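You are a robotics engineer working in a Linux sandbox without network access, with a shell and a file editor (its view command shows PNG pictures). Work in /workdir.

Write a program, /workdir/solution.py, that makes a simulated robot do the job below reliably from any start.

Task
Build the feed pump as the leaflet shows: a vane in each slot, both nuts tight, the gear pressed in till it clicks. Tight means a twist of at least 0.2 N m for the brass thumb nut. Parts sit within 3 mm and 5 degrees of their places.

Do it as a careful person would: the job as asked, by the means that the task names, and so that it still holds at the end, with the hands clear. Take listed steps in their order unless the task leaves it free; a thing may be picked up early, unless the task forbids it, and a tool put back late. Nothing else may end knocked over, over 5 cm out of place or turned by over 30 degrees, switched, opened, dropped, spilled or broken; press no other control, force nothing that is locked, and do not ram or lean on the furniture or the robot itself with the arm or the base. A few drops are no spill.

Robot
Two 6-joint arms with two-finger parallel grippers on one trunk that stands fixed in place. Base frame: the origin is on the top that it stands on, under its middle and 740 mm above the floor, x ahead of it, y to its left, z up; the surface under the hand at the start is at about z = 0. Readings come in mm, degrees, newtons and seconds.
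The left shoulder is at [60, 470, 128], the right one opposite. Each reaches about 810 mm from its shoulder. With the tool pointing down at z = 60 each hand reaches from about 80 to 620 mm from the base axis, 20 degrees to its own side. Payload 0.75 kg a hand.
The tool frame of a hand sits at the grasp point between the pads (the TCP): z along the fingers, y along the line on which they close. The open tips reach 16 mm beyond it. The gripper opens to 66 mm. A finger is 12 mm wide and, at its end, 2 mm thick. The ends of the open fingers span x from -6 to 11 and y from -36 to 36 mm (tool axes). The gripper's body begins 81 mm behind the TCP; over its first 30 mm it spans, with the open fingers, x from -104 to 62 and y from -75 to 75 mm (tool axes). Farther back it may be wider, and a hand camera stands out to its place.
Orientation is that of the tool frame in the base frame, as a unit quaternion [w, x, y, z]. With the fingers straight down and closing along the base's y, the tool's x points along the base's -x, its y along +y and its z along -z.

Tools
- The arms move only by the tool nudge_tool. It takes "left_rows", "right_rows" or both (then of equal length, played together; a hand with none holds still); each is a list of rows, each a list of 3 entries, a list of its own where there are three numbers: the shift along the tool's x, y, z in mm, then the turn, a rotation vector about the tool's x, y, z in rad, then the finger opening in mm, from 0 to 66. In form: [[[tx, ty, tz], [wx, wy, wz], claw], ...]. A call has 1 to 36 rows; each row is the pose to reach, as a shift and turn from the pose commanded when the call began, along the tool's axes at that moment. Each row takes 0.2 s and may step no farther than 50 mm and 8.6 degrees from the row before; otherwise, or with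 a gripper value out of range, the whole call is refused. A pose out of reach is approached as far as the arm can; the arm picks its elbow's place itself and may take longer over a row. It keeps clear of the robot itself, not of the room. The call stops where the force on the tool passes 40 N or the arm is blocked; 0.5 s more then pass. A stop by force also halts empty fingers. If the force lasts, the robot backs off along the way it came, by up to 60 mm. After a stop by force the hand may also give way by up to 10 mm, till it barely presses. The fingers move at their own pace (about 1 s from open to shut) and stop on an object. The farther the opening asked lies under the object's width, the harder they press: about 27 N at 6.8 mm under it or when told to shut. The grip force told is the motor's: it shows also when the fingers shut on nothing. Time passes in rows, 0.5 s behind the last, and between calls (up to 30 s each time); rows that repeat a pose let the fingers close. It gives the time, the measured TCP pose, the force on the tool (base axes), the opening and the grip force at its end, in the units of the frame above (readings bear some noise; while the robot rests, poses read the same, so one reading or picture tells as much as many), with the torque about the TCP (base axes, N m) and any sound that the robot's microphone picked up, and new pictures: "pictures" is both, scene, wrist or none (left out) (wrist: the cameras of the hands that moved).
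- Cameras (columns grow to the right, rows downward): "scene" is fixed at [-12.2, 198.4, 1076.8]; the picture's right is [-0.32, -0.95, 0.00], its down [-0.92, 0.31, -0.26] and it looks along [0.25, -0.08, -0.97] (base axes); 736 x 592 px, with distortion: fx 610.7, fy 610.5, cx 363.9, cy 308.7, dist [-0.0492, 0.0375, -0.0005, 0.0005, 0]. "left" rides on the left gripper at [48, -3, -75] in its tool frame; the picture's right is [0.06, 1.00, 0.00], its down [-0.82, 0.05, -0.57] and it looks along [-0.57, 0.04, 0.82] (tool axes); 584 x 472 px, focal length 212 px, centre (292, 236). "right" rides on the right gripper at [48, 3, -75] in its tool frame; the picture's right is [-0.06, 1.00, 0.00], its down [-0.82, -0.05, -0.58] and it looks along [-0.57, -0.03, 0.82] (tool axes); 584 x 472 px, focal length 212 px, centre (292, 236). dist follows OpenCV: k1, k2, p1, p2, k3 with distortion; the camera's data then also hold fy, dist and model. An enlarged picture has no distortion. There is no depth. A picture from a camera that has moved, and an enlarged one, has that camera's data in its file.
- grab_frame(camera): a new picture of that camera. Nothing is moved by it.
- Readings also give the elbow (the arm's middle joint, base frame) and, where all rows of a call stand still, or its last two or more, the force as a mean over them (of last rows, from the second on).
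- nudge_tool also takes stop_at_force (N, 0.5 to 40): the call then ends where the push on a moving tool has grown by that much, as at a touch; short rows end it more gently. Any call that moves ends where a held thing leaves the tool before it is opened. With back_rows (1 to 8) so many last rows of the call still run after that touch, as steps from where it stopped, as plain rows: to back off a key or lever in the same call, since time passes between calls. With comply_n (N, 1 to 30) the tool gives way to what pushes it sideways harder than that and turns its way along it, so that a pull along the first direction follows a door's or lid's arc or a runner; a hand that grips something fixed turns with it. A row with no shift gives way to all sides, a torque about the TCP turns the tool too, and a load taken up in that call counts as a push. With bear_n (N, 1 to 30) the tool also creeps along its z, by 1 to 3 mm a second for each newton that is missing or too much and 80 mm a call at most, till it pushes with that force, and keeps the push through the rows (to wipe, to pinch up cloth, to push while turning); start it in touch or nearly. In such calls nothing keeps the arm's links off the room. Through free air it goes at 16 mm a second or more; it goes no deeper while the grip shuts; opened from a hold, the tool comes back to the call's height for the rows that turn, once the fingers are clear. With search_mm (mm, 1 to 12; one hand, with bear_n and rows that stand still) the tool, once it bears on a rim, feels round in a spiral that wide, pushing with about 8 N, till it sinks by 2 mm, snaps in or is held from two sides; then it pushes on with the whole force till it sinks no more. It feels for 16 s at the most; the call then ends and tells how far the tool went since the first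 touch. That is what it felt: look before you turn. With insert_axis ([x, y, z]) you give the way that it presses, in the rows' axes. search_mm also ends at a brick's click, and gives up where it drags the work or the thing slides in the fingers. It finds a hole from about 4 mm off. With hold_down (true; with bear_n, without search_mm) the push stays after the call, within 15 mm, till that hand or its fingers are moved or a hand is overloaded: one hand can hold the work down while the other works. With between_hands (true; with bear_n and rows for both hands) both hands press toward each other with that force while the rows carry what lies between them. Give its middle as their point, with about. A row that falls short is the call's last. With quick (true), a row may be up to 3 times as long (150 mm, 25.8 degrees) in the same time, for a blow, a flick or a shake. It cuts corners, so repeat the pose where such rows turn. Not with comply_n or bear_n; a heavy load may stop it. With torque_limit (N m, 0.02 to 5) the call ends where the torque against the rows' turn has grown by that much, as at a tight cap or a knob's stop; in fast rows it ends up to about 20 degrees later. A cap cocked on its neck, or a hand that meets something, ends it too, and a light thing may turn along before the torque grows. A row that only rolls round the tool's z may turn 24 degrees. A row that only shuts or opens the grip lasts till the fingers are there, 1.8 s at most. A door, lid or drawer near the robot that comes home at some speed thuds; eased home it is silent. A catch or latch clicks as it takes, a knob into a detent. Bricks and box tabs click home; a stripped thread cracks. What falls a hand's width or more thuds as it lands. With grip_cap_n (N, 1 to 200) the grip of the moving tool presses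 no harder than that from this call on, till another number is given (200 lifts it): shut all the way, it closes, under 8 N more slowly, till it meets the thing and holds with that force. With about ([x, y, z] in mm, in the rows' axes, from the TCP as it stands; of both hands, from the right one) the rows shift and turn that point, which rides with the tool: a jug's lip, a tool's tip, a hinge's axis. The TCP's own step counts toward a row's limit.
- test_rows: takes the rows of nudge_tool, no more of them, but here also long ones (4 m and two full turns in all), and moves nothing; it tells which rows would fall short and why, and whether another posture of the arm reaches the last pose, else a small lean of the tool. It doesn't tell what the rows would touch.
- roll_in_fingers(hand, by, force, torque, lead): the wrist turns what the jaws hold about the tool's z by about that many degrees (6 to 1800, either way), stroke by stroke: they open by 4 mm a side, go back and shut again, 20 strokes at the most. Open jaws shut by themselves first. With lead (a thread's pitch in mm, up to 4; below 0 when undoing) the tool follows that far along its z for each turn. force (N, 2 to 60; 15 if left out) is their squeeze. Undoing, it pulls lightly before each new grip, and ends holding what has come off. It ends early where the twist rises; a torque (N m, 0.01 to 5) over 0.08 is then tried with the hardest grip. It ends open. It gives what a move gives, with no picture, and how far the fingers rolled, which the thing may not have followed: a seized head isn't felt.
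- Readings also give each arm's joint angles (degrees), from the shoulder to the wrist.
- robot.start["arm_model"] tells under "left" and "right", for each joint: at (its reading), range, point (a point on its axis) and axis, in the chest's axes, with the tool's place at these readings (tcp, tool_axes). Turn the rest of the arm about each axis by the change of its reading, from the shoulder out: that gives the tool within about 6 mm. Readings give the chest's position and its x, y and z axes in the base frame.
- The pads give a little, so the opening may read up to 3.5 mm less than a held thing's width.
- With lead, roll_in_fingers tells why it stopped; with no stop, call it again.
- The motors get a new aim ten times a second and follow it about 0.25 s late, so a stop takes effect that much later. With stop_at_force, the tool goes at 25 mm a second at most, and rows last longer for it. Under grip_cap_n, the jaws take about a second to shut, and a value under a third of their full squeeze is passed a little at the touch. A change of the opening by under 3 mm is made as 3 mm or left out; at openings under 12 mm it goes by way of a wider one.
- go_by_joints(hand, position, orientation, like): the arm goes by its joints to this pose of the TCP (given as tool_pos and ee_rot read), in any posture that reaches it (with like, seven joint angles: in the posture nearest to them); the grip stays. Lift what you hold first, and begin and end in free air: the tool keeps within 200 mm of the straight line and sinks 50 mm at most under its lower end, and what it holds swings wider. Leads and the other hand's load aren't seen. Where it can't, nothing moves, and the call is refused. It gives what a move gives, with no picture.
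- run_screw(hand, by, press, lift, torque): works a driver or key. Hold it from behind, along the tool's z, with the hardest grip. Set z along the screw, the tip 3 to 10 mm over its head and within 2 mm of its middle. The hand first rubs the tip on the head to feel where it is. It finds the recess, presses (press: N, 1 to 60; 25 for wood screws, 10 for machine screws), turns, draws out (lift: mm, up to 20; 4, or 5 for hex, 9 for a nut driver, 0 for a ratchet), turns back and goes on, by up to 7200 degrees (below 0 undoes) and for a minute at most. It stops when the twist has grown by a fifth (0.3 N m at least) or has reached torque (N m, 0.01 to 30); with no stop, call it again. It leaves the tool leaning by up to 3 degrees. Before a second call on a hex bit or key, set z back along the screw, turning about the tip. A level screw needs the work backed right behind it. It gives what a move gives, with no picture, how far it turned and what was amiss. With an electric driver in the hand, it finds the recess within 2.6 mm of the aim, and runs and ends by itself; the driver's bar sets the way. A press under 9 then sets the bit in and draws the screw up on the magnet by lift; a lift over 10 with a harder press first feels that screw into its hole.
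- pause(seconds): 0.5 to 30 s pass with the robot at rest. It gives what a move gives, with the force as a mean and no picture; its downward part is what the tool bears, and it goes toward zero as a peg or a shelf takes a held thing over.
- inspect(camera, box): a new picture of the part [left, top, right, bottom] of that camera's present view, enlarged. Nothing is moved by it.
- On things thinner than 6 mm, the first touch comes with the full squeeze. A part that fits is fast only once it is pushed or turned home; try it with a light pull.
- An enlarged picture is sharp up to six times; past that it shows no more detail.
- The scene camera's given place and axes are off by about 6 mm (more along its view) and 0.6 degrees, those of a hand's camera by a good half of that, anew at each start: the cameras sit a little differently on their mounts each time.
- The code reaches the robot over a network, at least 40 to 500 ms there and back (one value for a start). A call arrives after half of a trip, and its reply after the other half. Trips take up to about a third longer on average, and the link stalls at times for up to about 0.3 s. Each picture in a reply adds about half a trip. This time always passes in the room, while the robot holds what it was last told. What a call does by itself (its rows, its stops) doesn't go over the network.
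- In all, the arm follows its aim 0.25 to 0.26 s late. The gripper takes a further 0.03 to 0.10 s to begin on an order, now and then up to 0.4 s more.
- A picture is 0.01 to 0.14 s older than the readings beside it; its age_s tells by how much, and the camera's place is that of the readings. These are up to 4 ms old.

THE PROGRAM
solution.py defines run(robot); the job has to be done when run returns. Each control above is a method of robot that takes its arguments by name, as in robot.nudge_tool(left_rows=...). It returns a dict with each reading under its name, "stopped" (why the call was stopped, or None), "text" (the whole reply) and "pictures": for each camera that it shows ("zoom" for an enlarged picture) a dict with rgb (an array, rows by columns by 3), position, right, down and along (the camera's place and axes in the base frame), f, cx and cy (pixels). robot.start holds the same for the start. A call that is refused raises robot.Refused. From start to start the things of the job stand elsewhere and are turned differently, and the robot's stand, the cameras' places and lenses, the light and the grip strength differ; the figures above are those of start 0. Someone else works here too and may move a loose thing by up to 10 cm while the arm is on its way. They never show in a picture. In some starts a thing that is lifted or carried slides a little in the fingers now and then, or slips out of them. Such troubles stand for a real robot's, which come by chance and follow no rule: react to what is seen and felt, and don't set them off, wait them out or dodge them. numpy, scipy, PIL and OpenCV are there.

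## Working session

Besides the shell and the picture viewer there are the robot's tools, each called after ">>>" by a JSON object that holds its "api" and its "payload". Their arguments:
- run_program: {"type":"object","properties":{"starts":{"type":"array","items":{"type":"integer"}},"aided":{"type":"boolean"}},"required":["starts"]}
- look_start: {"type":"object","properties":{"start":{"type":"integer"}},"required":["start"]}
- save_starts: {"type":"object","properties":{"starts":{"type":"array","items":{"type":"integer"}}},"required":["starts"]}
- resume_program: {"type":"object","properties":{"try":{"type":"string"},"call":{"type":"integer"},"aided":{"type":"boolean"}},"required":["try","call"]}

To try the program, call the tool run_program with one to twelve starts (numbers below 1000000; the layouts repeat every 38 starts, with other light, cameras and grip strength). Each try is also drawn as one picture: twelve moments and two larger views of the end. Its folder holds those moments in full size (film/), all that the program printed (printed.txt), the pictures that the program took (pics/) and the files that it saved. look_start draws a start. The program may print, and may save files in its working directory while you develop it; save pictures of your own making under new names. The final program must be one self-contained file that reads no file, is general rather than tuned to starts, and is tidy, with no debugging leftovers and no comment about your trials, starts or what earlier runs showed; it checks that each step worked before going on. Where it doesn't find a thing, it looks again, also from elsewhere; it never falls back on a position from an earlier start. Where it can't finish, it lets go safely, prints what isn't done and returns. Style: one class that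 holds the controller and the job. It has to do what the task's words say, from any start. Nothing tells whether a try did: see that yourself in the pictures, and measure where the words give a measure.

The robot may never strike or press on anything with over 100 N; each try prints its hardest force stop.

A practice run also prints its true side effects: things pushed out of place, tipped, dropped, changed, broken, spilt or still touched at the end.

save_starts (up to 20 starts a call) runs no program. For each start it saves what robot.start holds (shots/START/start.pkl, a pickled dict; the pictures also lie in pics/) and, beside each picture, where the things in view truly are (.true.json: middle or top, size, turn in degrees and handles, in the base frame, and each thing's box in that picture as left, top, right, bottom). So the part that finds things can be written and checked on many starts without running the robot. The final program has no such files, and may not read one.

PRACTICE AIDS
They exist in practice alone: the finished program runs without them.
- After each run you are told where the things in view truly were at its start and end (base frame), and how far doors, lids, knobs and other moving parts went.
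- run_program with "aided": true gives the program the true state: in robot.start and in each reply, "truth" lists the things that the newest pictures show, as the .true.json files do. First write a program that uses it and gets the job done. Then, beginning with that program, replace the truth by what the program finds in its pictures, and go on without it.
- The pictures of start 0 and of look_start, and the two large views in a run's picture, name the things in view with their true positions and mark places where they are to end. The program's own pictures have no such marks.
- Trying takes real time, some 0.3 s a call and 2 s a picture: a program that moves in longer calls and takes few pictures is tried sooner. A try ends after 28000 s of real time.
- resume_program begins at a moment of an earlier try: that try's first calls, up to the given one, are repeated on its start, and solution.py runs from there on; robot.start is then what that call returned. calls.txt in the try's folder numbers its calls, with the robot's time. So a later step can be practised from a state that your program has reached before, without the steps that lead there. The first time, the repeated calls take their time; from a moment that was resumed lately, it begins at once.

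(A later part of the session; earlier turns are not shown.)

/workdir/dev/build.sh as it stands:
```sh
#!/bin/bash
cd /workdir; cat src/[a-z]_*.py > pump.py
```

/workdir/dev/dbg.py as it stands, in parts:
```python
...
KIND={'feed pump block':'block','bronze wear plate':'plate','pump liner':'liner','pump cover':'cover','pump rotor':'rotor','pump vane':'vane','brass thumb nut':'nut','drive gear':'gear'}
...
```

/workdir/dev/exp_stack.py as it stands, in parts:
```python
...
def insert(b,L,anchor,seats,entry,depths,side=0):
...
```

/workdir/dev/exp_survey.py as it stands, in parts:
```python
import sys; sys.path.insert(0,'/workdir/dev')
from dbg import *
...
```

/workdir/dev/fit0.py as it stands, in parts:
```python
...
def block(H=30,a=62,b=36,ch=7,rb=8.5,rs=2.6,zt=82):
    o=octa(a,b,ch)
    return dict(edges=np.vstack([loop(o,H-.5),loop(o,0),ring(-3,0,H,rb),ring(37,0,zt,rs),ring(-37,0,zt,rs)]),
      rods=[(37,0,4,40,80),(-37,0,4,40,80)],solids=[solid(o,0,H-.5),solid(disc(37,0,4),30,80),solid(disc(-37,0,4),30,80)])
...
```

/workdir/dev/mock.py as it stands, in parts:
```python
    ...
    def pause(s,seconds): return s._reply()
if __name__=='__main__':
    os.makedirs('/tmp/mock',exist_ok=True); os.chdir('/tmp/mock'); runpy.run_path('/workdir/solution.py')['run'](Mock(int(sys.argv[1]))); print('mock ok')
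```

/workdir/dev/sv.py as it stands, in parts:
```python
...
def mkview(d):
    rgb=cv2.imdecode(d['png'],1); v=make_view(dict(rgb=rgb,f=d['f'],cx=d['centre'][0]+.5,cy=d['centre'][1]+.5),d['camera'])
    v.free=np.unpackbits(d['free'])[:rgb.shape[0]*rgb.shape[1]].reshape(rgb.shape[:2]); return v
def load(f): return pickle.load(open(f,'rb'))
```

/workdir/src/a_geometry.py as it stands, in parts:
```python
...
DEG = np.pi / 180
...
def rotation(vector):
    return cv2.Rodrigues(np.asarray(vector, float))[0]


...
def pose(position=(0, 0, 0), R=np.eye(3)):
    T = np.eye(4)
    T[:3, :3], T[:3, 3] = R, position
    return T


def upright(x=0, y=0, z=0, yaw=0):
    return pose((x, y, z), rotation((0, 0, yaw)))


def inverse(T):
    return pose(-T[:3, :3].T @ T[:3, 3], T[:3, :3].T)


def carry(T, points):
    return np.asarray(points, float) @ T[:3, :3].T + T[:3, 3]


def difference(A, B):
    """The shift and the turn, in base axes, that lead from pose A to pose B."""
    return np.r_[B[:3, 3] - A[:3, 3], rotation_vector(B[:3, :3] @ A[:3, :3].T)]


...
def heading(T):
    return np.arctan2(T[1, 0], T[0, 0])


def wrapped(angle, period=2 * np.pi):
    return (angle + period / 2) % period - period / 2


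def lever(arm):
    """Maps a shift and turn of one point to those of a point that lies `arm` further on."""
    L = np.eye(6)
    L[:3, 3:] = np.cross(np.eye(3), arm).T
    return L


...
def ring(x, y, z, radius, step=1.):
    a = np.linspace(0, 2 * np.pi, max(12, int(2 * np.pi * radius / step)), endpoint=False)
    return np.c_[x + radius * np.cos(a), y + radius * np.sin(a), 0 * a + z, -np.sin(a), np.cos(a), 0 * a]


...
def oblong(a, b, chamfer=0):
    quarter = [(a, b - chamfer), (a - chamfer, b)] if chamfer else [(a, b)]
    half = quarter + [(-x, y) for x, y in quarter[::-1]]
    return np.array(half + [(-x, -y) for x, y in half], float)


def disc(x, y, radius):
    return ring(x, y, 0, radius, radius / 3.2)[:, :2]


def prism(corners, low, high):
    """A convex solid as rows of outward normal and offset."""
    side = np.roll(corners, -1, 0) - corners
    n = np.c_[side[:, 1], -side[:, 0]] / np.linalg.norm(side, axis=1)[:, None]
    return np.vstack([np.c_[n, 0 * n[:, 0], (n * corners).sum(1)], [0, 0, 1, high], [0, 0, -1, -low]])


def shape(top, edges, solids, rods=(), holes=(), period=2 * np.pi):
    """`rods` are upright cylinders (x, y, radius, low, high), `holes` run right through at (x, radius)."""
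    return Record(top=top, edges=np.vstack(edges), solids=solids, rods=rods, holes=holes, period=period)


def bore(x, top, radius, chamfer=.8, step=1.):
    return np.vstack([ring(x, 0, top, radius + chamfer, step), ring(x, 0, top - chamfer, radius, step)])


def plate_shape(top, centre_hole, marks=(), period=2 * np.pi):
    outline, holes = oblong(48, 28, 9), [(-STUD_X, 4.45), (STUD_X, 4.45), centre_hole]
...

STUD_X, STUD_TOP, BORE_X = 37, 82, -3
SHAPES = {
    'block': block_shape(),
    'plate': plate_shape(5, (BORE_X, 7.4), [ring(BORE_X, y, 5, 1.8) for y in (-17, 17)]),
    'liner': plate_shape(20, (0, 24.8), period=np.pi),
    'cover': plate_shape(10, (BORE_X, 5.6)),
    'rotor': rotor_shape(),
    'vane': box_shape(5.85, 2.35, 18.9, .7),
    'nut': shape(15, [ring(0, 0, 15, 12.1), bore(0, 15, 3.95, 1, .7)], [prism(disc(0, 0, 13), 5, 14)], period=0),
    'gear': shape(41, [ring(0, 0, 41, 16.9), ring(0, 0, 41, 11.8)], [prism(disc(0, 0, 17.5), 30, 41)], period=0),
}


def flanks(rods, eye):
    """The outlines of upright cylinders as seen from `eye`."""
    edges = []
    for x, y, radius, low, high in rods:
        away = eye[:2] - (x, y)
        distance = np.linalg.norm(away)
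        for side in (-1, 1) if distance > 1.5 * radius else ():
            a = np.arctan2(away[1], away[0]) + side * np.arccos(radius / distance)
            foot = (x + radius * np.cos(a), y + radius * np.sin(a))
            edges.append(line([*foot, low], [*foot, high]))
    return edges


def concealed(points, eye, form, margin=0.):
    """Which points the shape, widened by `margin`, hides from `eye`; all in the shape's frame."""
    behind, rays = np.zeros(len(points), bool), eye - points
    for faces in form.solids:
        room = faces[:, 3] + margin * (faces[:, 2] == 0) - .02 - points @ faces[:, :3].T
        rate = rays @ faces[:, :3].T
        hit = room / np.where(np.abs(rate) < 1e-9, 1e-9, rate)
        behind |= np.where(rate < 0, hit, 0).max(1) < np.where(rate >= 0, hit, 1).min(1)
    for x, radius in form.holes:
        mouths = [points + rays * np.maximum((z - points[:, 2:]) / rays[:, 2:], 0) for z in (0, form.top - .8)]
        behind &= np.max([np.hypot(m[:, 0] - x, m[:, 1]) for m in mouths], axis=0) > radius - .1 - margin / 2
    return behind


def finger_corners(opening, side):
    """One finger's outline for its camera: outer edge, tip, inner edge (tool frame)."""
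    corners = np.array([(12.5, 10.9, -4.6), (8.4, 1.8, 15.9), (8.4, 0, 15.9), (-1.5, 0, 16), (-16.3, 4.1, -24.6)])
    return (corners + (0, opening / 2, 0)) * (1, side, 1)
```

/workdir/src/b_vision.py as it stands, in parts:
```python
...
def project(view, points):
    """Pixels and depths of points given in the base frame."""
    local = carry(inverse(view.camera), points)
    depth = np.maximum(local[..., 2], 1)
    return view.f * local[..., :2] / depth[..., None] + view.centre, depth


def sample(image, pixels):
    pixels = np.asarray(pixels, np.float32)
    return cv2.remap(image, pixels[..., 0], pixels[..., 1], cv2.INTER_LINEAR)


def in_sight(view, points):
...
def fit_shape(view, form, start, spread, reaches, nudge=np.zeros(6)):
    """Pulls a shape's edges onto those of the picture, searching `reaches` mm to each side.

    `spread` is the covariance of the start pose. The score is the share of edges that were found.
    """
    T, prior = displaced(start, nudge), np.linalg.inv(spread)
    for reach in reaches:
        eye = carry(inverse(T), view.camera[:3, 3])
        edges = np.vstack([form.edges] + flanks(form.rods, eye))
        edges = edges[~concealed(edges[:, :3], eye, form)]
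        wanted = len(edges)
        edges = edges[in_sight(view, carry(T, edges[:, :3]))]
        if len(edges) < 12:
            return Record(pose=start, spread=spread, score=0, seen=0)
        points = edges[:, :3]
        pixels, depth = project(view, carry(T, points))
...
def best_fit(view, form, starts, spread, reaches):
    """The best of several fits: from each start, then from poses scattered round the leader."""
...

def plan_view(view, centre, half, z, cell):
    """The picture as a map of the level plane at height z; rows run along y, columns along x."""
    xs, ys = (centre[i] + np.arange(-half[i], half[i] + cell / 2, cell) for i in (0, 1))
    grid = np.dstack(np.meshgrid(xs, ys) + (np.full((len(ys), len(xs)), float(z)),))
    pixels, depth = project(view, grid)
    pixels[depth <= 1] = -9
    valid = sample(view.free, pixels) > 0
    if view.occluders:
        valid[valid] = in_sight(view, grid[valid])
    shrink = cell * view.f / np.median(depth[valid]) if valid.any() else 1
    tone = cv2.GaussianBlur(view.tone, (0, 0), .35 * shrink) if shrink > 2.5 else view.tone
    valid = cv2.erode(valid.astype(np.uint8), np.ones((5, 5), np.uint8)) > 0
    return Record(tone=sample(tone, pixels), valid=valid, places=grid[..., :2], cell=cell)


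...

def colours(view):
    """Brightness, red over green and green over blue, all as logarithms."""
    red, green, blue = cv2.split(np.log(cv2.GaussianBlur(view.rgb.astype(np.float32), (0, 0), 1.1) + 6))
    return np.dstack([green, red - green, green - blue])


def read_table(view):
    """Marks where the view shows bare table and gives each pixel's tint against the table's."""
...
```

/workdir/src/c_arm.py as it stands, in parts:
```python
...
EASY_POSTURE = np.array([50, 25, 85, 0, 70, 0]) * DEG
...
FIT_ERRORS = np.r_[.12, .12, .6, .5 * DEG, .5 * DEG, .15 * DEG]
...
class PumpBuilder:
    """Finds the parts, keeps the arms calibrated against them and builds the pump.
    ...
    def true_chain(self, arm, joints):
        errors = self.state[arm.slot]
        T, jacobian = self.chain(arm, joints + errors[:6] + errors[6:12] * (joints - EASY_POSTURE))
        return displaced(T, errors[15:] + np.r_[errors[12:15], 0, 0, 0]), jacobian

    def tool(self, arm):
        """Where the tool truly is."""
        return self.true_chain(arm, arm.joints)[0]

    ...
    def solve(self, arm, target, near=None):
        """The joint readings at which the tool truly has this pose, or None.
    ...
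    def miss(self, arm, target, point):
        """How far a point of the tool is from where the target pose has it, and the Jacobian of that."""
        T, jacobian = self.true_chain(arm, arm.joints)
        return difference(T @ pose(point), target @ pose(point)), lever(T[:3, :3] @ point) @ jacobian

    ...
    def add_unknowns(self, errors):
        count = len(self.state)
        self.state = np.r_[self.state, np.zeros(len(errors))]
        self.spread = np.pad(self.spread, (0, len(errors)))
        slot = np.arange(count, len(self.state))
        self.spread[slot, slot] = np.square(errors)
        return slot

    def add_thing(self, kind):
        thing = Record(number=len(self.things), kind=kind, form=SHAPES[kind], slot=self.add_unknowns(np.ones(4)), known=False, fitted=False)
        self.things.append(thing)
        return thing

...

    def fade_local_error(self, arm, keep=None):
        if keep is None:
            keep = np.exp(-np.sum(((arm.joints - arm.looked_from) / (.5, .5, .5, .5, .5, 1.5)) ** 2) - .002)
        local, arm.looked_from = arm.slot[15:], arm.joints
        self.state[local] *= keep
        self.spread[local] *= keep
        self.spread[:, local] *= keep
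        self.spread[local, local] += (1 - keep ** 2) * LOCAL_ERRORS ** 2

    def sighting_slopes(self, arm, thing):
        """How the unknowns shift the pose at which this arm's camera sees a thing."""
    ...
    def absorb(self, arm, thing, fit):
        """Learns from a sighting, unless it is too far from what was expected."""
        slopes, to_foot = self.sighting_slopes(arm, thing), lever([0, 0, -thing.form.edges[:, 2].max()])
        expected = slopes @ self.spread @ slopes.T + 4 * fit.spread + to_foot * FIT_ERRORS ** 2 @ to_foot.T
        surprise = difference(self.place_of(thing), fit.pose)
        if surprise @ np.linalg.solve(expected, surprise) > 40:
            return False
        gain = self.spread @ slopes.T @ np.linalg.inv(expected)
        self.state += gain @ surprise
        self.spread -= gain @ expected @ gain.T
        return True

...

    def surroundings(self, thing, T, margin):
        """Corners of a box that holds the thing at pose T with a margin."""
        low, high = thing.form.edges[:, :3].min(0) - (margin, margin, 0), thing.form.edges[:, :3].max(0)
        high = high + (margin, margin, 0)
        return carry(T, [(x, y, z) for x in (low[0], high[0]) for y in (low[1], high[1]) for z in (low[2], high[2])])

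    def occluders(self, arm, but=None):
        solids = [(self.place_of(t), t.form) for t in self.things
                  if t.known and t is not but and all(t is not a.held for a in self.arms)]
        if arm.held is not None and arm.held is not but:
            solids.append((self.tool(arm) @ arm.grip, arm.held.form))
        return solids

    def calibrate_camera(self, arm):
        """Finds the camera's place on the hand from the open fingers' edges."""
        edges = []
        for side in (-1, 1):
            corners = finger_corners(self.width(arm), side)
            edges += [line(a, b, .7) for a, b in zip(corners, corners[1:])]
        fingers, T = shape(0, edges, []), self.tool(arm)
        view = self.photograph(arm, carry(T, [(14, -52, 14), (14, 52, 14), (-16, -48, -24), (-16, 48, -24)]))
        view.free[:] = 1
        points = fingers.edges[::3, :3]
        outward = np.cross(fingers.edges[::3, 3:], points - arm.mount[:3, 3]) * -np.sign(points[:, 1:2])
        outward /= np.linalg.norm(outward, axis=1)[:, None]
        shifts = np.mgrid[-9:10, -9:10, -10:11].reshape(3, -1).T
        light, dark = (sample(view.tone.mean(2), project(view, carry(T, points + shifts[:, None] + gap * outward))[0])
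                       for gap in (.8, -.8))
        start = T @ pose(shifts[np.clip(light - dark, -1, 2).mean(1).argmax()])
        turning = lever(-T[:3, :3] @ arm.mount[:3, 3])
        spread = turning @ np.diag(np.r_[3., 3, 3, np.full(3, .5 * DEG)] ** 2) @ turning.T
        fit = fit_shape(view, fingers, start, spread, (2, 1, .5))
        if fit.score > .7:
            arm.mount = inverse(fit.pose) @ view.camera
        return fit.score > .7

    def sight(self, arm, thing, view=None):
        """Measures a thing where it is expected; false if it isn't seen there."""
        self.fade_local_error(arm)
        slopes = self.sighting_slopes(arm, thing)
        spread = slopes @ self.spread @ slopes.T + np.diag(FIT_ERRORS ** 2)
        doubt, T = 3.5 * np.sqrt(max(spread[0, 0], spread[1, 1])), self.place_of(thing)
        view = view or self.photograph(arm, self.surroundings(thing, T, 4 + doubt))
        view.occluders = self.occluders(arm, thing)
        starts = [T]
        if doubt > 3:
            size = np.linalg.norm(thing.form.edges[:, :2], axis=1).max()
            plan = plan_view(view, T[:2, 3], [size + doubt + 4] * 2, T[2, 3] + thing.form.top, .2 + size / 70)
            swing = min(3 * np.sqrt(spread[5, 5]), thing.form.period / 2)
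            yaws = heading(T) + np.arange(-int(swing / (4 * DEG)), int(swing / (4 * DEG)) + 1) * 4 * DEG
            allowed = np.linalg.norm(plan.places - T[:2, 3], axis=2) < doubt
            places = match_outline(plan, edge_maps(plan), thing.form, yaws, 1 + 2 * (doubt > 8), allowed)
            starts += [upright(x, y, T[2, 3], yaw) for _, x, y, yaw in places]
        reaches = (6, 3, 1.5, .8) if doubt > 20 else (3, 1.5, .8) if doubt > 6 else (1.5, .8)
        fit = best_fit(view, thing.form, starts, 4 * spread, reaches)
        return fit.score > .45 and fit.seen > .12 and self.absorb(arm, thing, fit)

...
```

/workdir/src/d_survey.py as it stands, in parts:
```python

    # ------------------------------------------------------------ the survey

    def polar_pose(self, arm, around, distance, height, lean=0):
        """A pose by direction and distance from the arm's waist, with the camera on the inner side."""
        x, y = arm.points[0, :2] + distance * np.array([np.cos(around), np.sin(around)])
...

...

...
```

View /workdir/pics/m.png

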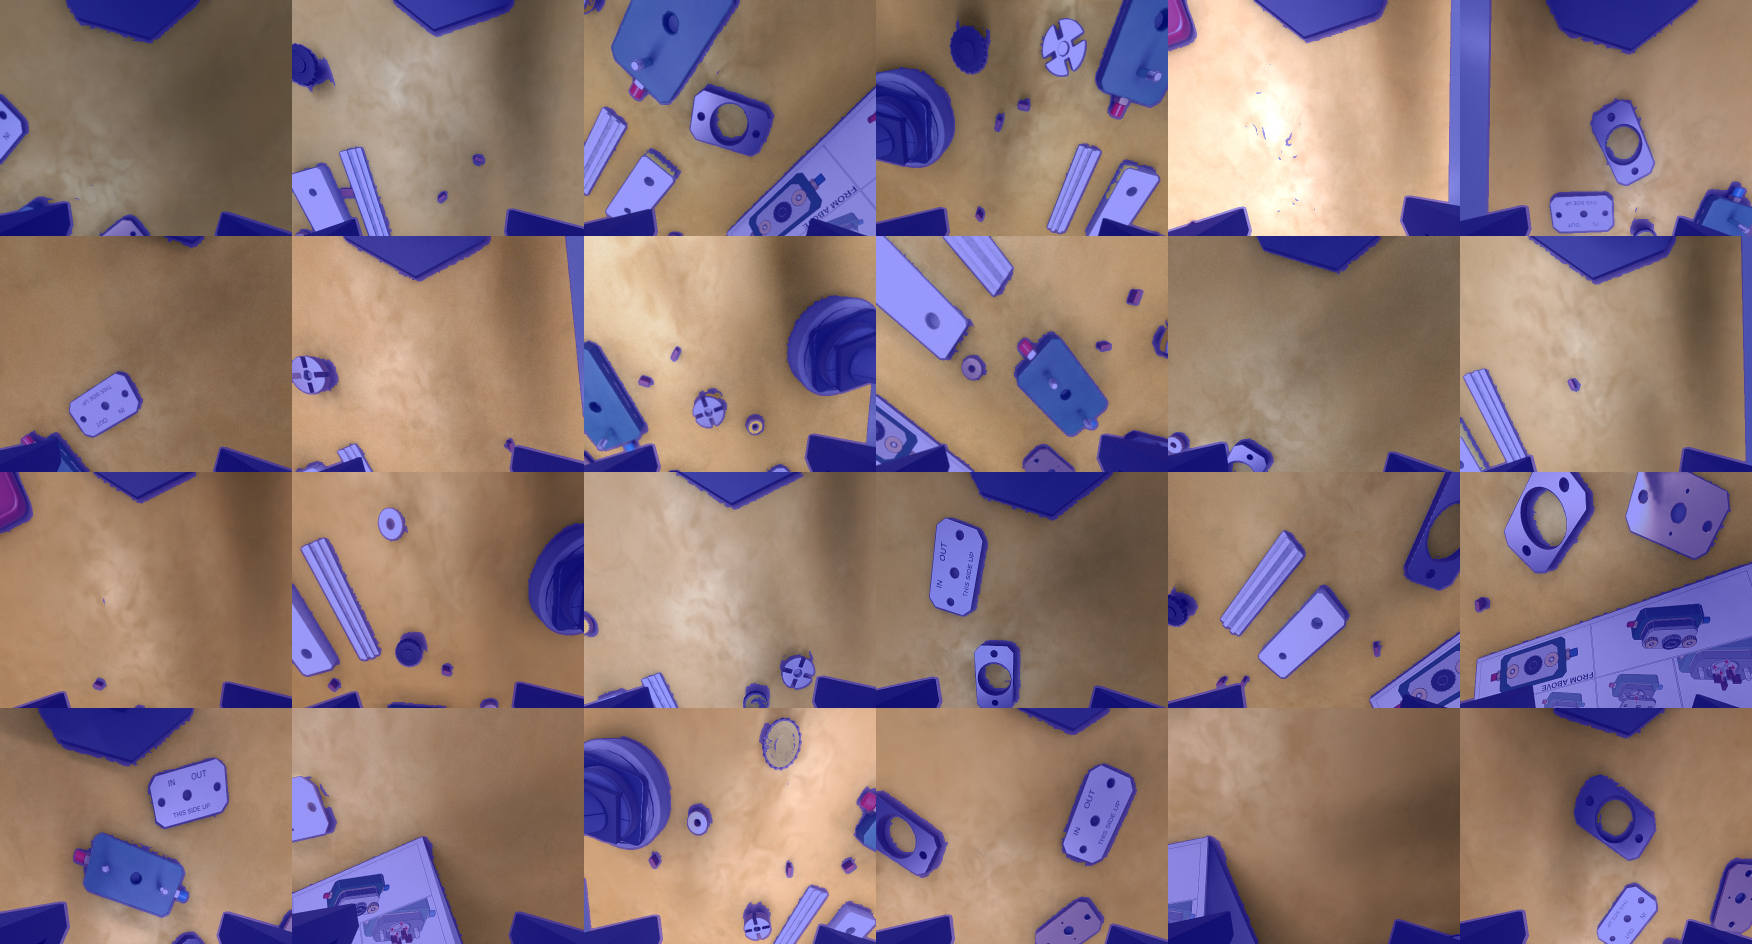

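```bash
cd /workdir; python - <<'E'
import sys; sys.path.insert(0,'dev'); from edit import sub
sub('src/a_geometry.py',[
(("def prism(","def bore("),'''def prism(corners, low, high):
    """A convex solid: its corners, and its faces as rows of outward normal and offset."""
    side = np.roll(corners, -1, 0) - corners
    n = np.c_[side[:, 1], -side[:, 0]] / np.linalg.norm(side, axis=1)[:, None]
    faces = np.vstack([np.c_[n, 0 * n[:, 0], (n * corners).sum(1)], [0, 0, 1, high], [0, 0, -1, -low]])
    return Record(faces=faces, corners=np.array([(*c, z) for c in corners for z in (low, high)]))


def shape(top, edges, solids, rods=(), holes=(), period=2 * np.pi):
    """`rods` are upright cylinders (x, y, radius, low, high), `holes` run right through at (x, radius)."""
    edges = np.vstack(edges)
    corners = np.vstack([s.corners for s in solids] or [edges[:, :3]])
    return Record(top=top, edges=edges, solids=[s.faces for s in solids], corners=corners, rods=rods, holes=holes,
                  period=period, size=np.linalg.norm(edges[:, :2], axis=1).max(), rest=np.eye(4))


'''),
("STUD_X, STUD_TOP, BORE_X = 37, 82, -3\n",'''def turned_shape(steps, rings):
    """A round part seen from any side: `steps` are (radius, low, high), `rings` are (height, radius)."""
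    rings = rings + [(z, radius - .2) for radius, *ends in steps for z in ends]
    solids = [prism(disc(0, 0, radius - .3), low, high) for radius, low, high in steps]
    return shape(steps[-1][2], [ring(0, 0, *r) for r in rings], solids, [(0, 0, *step) for step in steps])


def fallen(form, tilt, roll=0, period=2 * np.pi):
    """The shape as it rests when it is rolled about its own axis and tipped over."""
    turn = pose(R=rotation((0, tilt * DEG, 0)) @ rotation((0, 0, roll * DEG)))
    points = carry(turn, form.edges[:, :3])
    low, high = points.min(0), points.max(0)
    rest = pose(np.r_[-(low + high)[:2] / 2, -low[2]]) @ turn
    points = carry(rest, form.edges[:, :3])
    return Record(**dict(vars(form), rest=rest, period=period, top=np.percentile(points[:, 2], 60) if period else
                         points[np.hypot(*points[:, :2].T) > form.size - 1, 2].max(),
                         size=np.linalg.norm(points[:, :2], axis=1).max()))


STUD_X, STUD_TOP, BORE_X, REST_TOP = 37, 82, -3, 12
'''),
(("    'nut': shape(","def flanks"),'''    'nut': shape(15, [ring(0, 0, 15, 12.1), bore(0, 15, 3.95, 1, .7)],
                 [prism(disc(0, 0, 13), 5, 14), prism(disc(0, 0, 8), 0, 5)], period=0),
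    'gear': shape(41, [ring(0, 0, 41, 16.9), ring(0, 0, 41, 11.8)],
                  [prism(disc(0, 0, 17.5), 30, 41), prism(disc(0, 0, 4.8), 0, 30)], period=0),
}
ROUND = {
    'rotor': (turned_shape([(7, 0, 20), (21, 20, 39)], [(39, 5.8)]), 55),
    'gear': (turned_shape([(4.8, 0, 30), (17.2, 30, 41)], [(41, 11.8)]), 67.4),
    'nut': (turned_shape([(8, 0, 5), (12.7, 5, 15)], [(0, 4.4), (15, 4.4)]), 46),
}
FALLEN = {kind: [fallen(form, slant), fallen(form, 90), fallen(form, 180, period=0)]
          for kind, (form, slant) in ROUND.items()}
FALLEN['vane'] = [fallen(SHAPES['vane'], 90, roll, np.pi) for roll in (0, 90)]
FALLEN['liner'] = [fallen(SHAPES['liner'], 90, roll, np.pi) for roll in (0, 90)]


'''),
("def finger_corners(",'''def visible_edges(form, T, eye):
    """The edge samples, in the shape's frame, that face `eye` when the shape has pose T."""
    eye = carry(inverse(T), eye)
    edges = np.vstack([form.edges] + flanks(form.rods, eye))
    return edges[~concealed(edges[:, :3], eye, form)]


def finger_corners('''),
("np.maximum((z - points[:, 2:]) / rays[:, 2:], 0)","np.maximum((z - points[:, 2:]) / (rays[:, 2:] + 1e-9), 0)"),
])
sub('src/b_vision.py',[
(("        eye = carry(inverse(T), view.camera[:3, 3])","        wanted"),"        edges = visible_edges(form, T, view.camera[:3, 3])\n"),
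(("def plan_view","def colours"),'''def level_grid(centre, half, z, cell):
    """Points of a level plane; rows run along y, columns along x."""
    xs, ys = (centre[i] + np.arange(-half[i], half[i] + cell / 2, cell) for i in (0, 1))
    return np.dstack(np.meshgrid(xs, ys) + (np.full((len(ys), len(xs)), float(z)),))


def lay_flat(view, image, grid):
    """An image of this view at the points of a grid."""
    pixels, depth = project(view, grid)
    pixels[depth <= 1] = -9
    return sample(image, pixels)


def cast(view, pixels, z):
    """Where the rays through these pixels meet the level plane at height z."""
    rays = np.c_[(np.reshape(pixels, (-1, 2)) - view.centre) / view.f, np.ones(np.size(pixels) // 2)]
    rays = rays @ view.camera[:3, :3].T
    return view.camera[:3, 3] + rays * (z - view.camera[2, 3]) / np.minimum(rays[:, 2:], -.2)


def edge_maps(view, grid, cell, directions=12):
    """For each direction of an edge's normal, how clearly such an edge lies at each cell of a level grid."""
    valid = lay_flat(view, view.free, grid) > 0
    if view.occluders:
        valid[valid] = in_sight(view, grid[valid])
    shrink = cell * view.f / np.median(project(view, grid[valid])[1]) if valid.any() else 1
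    tone = lay_flat(view, cv2.GaussianBlur(view.tone, (0, 0), .35 * shrink) if shrink > 2.5 else view.tone, grid)
    valid = cv2.erode(valid.astype(np.uint8), np.ones((5, 5), np.uint8)) > 0
    gx, gy = (cv2.Sobel(tone, cv2.CV_32F, *order, scale=1 / 8) for order in ((1, 0), (0, 1)))
    xx, xy, yy = (gx * gx).sum(2), (gx * gy).sum(2), (gy * gy).sum(2)
    slopes = [np.sqrt(np.abs(xx * np.cos(a) ** 2 + xy * np.sin(2 * a) + yy * np.sin(a) ** 2)).astype(np.float32)
              for a in np.arange(directions) * np.pi / directions]
    maps = []
    for k, slope in enumerate(slopes):
        clear = np.maximum(slope - 1.5 * slopes[k - directions // 2], 0) / (slope + .25) * valid
        maps.append(cv2.GaussianBlur(cv2.dilate(clear, np.ones((2, 2), np.uint8), anchor=(0, 0)), (0, 0), .7))
    return maps


def match_shape(view, form, centre, half, yaws, cell, count, allowed=None):
    """The likeliest poses, with their scores, of a shape that rests within `half` of `centre`.

    Edges far from the height of its top shift by perspective, so a wide search leaves them out.
    """
    eye, level = view.camera[:3, 3], centre[2] + form.top
    rim = int(1.5 * form.size / cell) + 6
    grid = level_grid(centre, np.add(half, rim * cell), level, cell)
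    maps, grid = edge_maps(view, grid, cell), grid[rim:-rim, rim:-rim]
    rows, columns = grid.shape[:2]
    best, best_yaw = np.zeros((2, rows, columns), np.float32)
    for yaw in yaws:
        T = upright(*centre, yaw) @ form.rest
        edges = visible_edges(form, T, eye)
        edges = edges[np.abs(carry(T, edges[:, :3])[:, 2] - level) < .8 + .7 * cell * (eye[2] - level) / max(half)]
        edges = edges[::1 + len(edges) // 100]
        here, ahead = (cast(view, project(view, carry(T, edges[:, :3] + step * edges[:, 3:]))[0], level)[:, :2]
                       for step in (0, .1))
        cells = np.clip(np.floor((here - centre[:2]) / cell).astype(int) + rim, 0, 2 * rim)
        normals = np.arctan2(*(ahead - here).T[::-1]) + np.pi / 2
        total = np.zeros_like(best)
        for (u, v), k in zip(cells, np.rint(normals / np.pi * len(maps)).astype(int) % len(maps)):
            total += maps[k][v:v + rows, u:u + columns]
        total /= max(len(edges), 12)
        best_yaw[total > best] = yaw
        best = np.maximum(best, total)
    if allowed is not None:
        best *= lay_flat(view, allowed, grid) > 0
    matches = []
    for _ in range(count):
        v, u = np.unravel_index(best.argmax(), best.shape)
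        matches.append((best[v, u], upright(*grid[v, u, :2], centre[2], best_yaw[v, u]) @ form.rest))
        cv2.circle(best, (int(u), int(v)), max(2, int(form.size / cell / 2)), 0, -1)
    return matches


def all_yaws(form, cell):
    return np.linspace(0, form.period, 1 + int(form.period * form.size / cell / 2.5), endpoint=False)


def silhouette(view, form, T, margin=0.):
    pixels, depth = project(view, carry(T, form.corners))
    mask, hull = np.zeros_like(view.free), cv2.convexHull(np.rint(np.clip(pixels, -9999, 9999)).astype(np.int32))
    cv2.fillPoly(mask, [hull], 1)
    cv2.polylines(mask, [hull], True, 1, int(np.clip(2 * margin * view.f / depth.mean(), 1, 200)))
    return mask > 0


def tint_at(view, points):
    """The median tint at those of the points that are in sight."""
    points = points[in_sight(view, points)]
    return np.median(sample(view.tint, project(view, points[None])[0])[0], axis=0) if len(points) else np.zeros(3)


'''),
])
open('src/b_vision.py','a').write('''def blobs(mask, smallest):
    """The pixels of each patch of a mask, as rows of column and row."""
    count, labels, sizes, _ = cv2.connectedComponentsWithStats(mask.astype(np.uint8))
    return [np.argwhere(labels == k)[:, ::-1] for k in range(1, count) if sizes[k, 4] >= smallest]


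def proposals(view, kind, form, z, clutter):
    """Likely poses of a shape in the clutter of a view."""
    height = view.camera[2, 3]
    if kind == 'vane':
        red = clutter & (view.tint[..., 1] > .17) & (view.tint[..., 2] > -.15)
        spots = [cast(view, blob, z + form.top / 2) for blob in blobs(red, 25)]
        windows = [(spot.mean(0), (5, 5), height / 700, 1) for spot in spots if np.ptp(spot, axis=0).max() < 40]
    elif form is SHAPES[kind]:
        spot = cast(view, np.argwhere(clutter[::4, ::4])[:, ::-1] * 4, z + form.top)
        windows = [((spot.min(0) + spot.max(0)) / 2, np.ptp(spot, axis=0)[:2] / 2 + 5, .7 + form.size / 40, 4)]
    else:
        depth = cv2.distanceTransform((~view.bare).astype(np.uint8), cv2.DIST_L2, 3) * height / view.f
        spot = cast(view, np.argwhere((clutter & (depth > 4) & (depth < 30))[::3, ::3])[:, ::-1] * 3, z + form.top)
        windows = []
        while len(spot):
            near = np.abs(spot - spot[np.abs(spot - spot[0]).max(1) < 40].mean(0)).max(1) < 40
            windows.append((spot[near].mean(0), np.ptp(spot[near], axis=0)[:2] / 2 + 6, .4 + form.size / 30, 1))
            spot = spot[~near]
    matches = [match for centre, half, cell, count in windows for match in
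               match_shape(view, form, np.r_[centre[:2], z], half, all_yaws(form, cell), cell, count)]
    return [T for score, T in sorted(matches, key=lambda match: -match[0])[:6] if score > .13]


def turned_round(T):
    return T @ upright(yaw=np.pi)


def recognise(view, kind, form, start, spread):
    """A fit of a shape near a proposal, if its edges, colour and surroundings bear it out."""
    if (view.bare | (view.free == 0))[silhouette(view, form, start, 10) & ~silhouette(view, form, start, 6)].mean() < .3:
        return None
    reaches = (2, 1) if kind == 'vane' else (5, 2.5, 1.2)
    if kind == 'block':
        fitting = np.array([(x, 0, 22) for x in range(72, 82)])
        if tint_at(view, carry(start, np.c_[oblong(52, 32, 12), np.full(8, 31)]))[1] > -.3:
            return None
        if tint_at(view, carry(start, fitting))[1] < tint_at(view, carry(turned_round(start), fitting))[1]:
            start = turned_round(start)
    starts = [start, turned_round(start)] if kind in ('plate', 'cover') else [start]
    fit = best_fit(view, form, starts, spread, reaches)
    if fit.score < .45 or fit.seen < .6:
        return None
    fit.kind, fit.form = kind, form
    return fit


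''')
sub('src/c_arm.py',[
(("    def add_thing(","    def fade_local"),'''    def add_thing(self, kind, form):
        thing = Record(kind=kind, form=form, slot=self.add_unknowns(np.ones(4)), base=None, score=0)
        self.things.append(thing)
        return thing

    def put(self, thing, T, error, turn_error, height_error=.2):
        """Forgets what was known of a thing's place and takes this one; a fitted part's is on the block."""
        T = T @ inverse(thing.form.rest)
        self.state[thing.slot] = *T[:3, 3], heading(T)
        self.spread[thing.slot], self.spread[:, thing.slot] = 0, 0
        self.spread[thing.slot, thing.slot] = np.square([error, error, height_error, turn_error])

    def unsettle(self, thing, error, turn_error):
        """Allows for a shift of the thing that has not been seen."""
        self.spread[thing.slot, thing.slot] += np.square([error, error, 0, turn_error])

    def place_of(self, thing):
        T = upright(*self.state[thing.slot]) @ thing.form.rest
        return T if thing.base is None else self.place_of(thing.base) @ T

'''),
(("        T, jacobian = self.true_chain(arm, arm.joints)\n        to_thing","        gain = self.spread"),'''        (T, jacobian), place = self.true_chain(arm, arm.joints), self.place_of(thing)[:3, 3]
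        slopes = np.zeros((6, len(self.state)))
        slopes[:, arm.slot] = -lever(place - T[:3, 3]) @ np.c_[jacobian, jacobian * (arm.joints - EASY_POSTURE),
                                                               np.eye(6)[:, :3], np.eye(6)]
        frame = np.eye(4)
        for link in filter(None, (thing.base, thing)):
            origin = carry(frame, self.state[link.slot[:3]])
            slopes[:, link.slot] = (lever(place - origin) @ np.kron(np.eye(2), frame[:3, :3]))[:, [0, 1, 2, 5]]
            frame = self.place_of(link)
        return slopes

    def absorb(self, arm, thing, fit):
        """Learns from a sighting, unless it is too far from what was expected."""
        T, slopes = self.place_of(thing), self.sighting_slopes(arm, thing)
        to_foot = lever(-T[:3, 2] * thing.form.edges[:, 2].max())
        expected = slopes @ self.spread @ slopes.T + 4 * fit.spread + to_foot * FIT_ERRORS ** 2 @ to_foot.T
        surprise = difference(T, fit.pose)
        if surprise @ np.linalg.solve(expected, surprise) > 40:
            return False
'''),
(("    def surroundings(","    def calibrate_camera"),'''    def surroundings(self, thing, T, margin):
        """Corners of a box that holds the thing at pose T with a margin."""
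        points = carry(T, thing.form.edges[:, :3])
        return np.vstack([points + (x, y, 0) for x, y in disc(0, 0, margin)])

    def standing(self):
        """The things that no hand holds."""
        return [thing for thing in self.things if all(thing is not arm.held for arm in self.arms)]

    def occluders(self, arm, but=None):
        solids = [(self.place_of(thing), thing.form) for thing in self.standing() if thing is not but]
        if arm.held is not None and arm.held is not but:
            solids.append((self.tool(arm) @ arm.grip, arm.held.form))
        return solids

'''),
(("        if doubt > 3:","        reaches = (6"),'''        if doubt > 3:
            foot, step = T @ inverse(thing.form.rest), 4 * DEG
            swing = int(min(3 * np.sqrt(spread[5, 5]), thing.form.period / 2) / step)
            matches = match_shape(view, thing.form, foot[:3, 3], (doubt, doubt), heading(foot) + step * np.arange(
                -swing, swing + 1), .2 + thing.form.size / 70, 1 + 2 * (doubt > 8))
            starts += [start for _, start in matches]
'''),
])
open('src/d_survey.py','a').write('''
    def find_parts(self, arm, view, forms):
        """Fits of these (kind, shape, height) triples to what the view shows, the most telling first."""
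        clutter = cv2.morphologyEx((~view.bare & (view.free > 0)).astype(np.uint8), cv2.MORPH_OPEN, np.ones((3, 3))) > 0
        slopes, fits = self.tilt_slopes(arm), []
        tilt = np.sqrt(np.diag(slopes @ self.spread @ slopes.T).max()) + 1 * DEG
        spread = np.diag(np.r_[np.full(3, 2 + 150 * tilt), tilt, tilt, 8 * DEG] ** 2)
        for kind, form, z in forms if clutter[::4, ::4].any() else ():
            for start in proposals(view, kind, form, z, clutter):
                fit = recognise(view, kind, form, start, spread)
                if fit is not None:
                    fit.height = z
                    fits.append(fit)
        chosen, taken = [], np.zeros_like(clutter)
        for fit in sorted(fits, key=lambda fit: -fit.score * (fit.form.size * fit.seen) ** .25):
            mask = silhouette(view, fit.form, fit.pose)
            if taken[mask].mean() < .4:
                chosen.append(fit)
                taken |= mask
        return chosen

    def tilt_slopes(self, arm):
        """How the unknowns tilt the hand."""
        jacobian, slopes = self.true_chain(arm, arm.joints)[1], np.zeros((6, len(self.state)))
        slopes[:, arm.slot] = np.c_[jacobian, jacobian * (arm.joints - EASY_POSTURE), np.eye(6)[:, :3], np.eye(6)]
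        return slopes[3:5]

    def enter(self, arm, fit):
        """Takes a find as a known thing seen again, or else as a new one."""
        foot = fit.pose @ inverse(fit.form.rest)
        for thing in self.standing():
            if thing.form is fit.form and thing.base is None and np.linalg.norm(
                    self.state[thing.slot[:2]] - foot[:2, 3]) < 60:
                turn = self.state[thing.slot[3]] - heading(foot)
                turn -= wrapped(turn, fit.form.period) if fit.form.period else 0
                spin = pose(foot[:3, 3]) @ upright(yaw=turn) @ pose(-foot[:3, 3])
                if self.absorb(arm, thing, Record(pose=spin @ fit.pose, spread=fit.spread)):
                    thing.score += fit.score
                    return thing
        thing = self.add_thing(fit.kind, fit.form)
        self.put(thing, upright(*foot[:2, 3], fit.height, heading(foot)) @ fit.form.rest, 80, 20 * DEG)
        if not self.absorb(arm, thing, fit):
            self.things.remove(thing)
            return None
        thing.score = fit.score
        return thing

    def scan(self, arm, view, forms):
        """Enters what a view shows; it looks again if that has much changed the camera's pose."""
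        self.fade_local_error(arm)
        read_table(view)
        for _ in range(2):
            before, found = view.camera, []
            for fit in self.find_parts(arm, view, forms):
                change = self.tool(arm) @ arm.mount @ inverse(before)
                fit.pose = change @ fit.pose
                found.append(self.enter(arm, fit))
            view.camera = self.tool(arm) @ arm.mount
            if np.linalg.norm(difference(before, view.camera)[3:]) < 1.5 * DEG:
                break
        return list(filter(None, found))
''')
sub('src/a_geometry.py',[("FALLEN['liner']","STANDING = [(kind, form, REST_TOP * (kind == 'plate')) for kind, form in SHAPES.items()]\nSTANDING += [('vane', form, 0) for form in FALLEN['vane']]\nFALLEN['liner']")])
E
bash dev/build.sh; cat > dev/t_det.py <<'E'
import sys,time; sys.path.insert(0,'/workdir/dev'); from sv import *
from dbg import KIND
from multiprocessing import Pool
cv2.setNumThreads(1)
def one(f):
    D=load(f); b=PumpBuilder(Record(start=D['start'])); t0=time.time(); out=[]; ims=[]
    for a,m in zip(b.arms,D['mounts']): a.mount=m
    for k,d in enumerate(D['views']):
        a=b.arms[d['hand']=='right']; a.joints=d['joints']; v=mkview(d); v.camera=b.tool(a)@a.mount
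        found=b.scan(a,v,STANDING); im=v.rgb.copy()
        for t in found:
            T=b.place_of(t)
            for p in project(v,carry(T,visible_edges(t.form,T,v.camera[:3,3])[:,:3]))[0]: cv2.circle(im,(int(p[0]),int(p[1])),1,(0,255,0),-1)
            cv2.putText(im,t.kind,tuple(project(v,T[:3,3])[0].astype(int)),0,.7,(255,255,0),2)
        cv2.imwrite(f[:-10]+f'd_{k:02d}.jpg',im[...,::-1])
    truth={(t['name'],tuple(t['centre'])):t for t in D['truth'] if t['name'] in KIND}; used=set(); errs=[]
    for t in truth.values():
        c=[(np.linalg.norm(b.state[x.slot[:2]]-t['centre'][:2]),i) for i,x in enumerate(b.things) if x.kind==KIND[t['name']]]
        d,i=min(c) if c else (999,0)
        if d>22: out.append(f"MISS {KIND[t['name']]} {t['centre']}"); continue
        x=b.things[i]; used.add(i); errs.append(d); dy=wrapped(b.state[x.slot[3]]-t['yaw']*DEG,x.form.period) if x.form.period else 0
        if (abs(dy)>8*DEG and t['tilt']<10) or (x.form is not SHAPES[x.kind])!=(t['tilt']>10): out.append(f"POSE {x.kind} {t['centre']} {dy/DEG:.0f} tilt {t['tilt']} {x.form is SHAPES[x.kind]} {x.score:.2f}")
    out+=[f'EXTRA {x.kind} {b.state[x.slot[:2]].round()} {x.score:.2f}' for i,x in enumerate(b.things) if i not in used]
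    return f"{f.split('/')[-2]} {time.time()-t0:.0f}s err {np.mean(errs):.1f} {np.max(errs):.1f} "+'; '.join(out)
if __name__=='__main__':
    fs=[f for f in FILES if len(sys.argv)<2 or any(f'start{a}/' in f for a in sys.argv[1:])]
    for r in Pool(2).imap(one,fs): print(r,flush=True)
E
OMP_NUM_THREADS=1 OPENBLAS_NUM_THREADS=1 python dev/t_det.py 2>&1 | tail -30
```

```text
025_start40 24s err 9.2 21.1 EXTRA gear [136. 223.] 0.92; EXTRA block [261. 111.] 0.68; EXTRA vane [601. 163.] 0.70; EXTRA vane [582. 176.] 0.62; EXTRA vane [258.  41.] 0.54; EXTRA vane [122. -88.] 0.96; EXTRA nut [138. 146.] 0.99; EXTRA vane [256.  38.] 0.52; EXTRA vane [256.  42.] 0.73; EXTRA vane [252.  38.] 0.51
multiprocessing.pool.RemoteTraceback: 
"""
Traceback (most recent call last):
  File "/workdir/dev/t_det.py", line 10, in one
    found=b.scan(a,v,STANDING); im=v.rgb.copy()
  File "/workdir/pump.py", line 996, in scan
    found.append(self.enter(arm, fit))
                 ~~~~~~~~~~^^^^^^^^^^
  File "/workdir/pump.py", line 982, in enter
    self.things.remove(thing)
    ~~~~~~~~~~~~~~~~~~^^^^^^^
ValueError: The truth value of an array with more than one element is ambiguous. Use a.any() or a.all()
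"""

The above exception was the direct cause of the following exception:

Traceback (most recent call last):
  File "/workdir/dev/t_det.py", line 27, in <module>
    for r in Pool(2).imap(one,fs): print(r,flush=True)
             ~~~~~~~~~~~~^^^^^^^^
ValueError: The truth value of an array with more than one element is ambiguous. Use a.any() or a.all()
```

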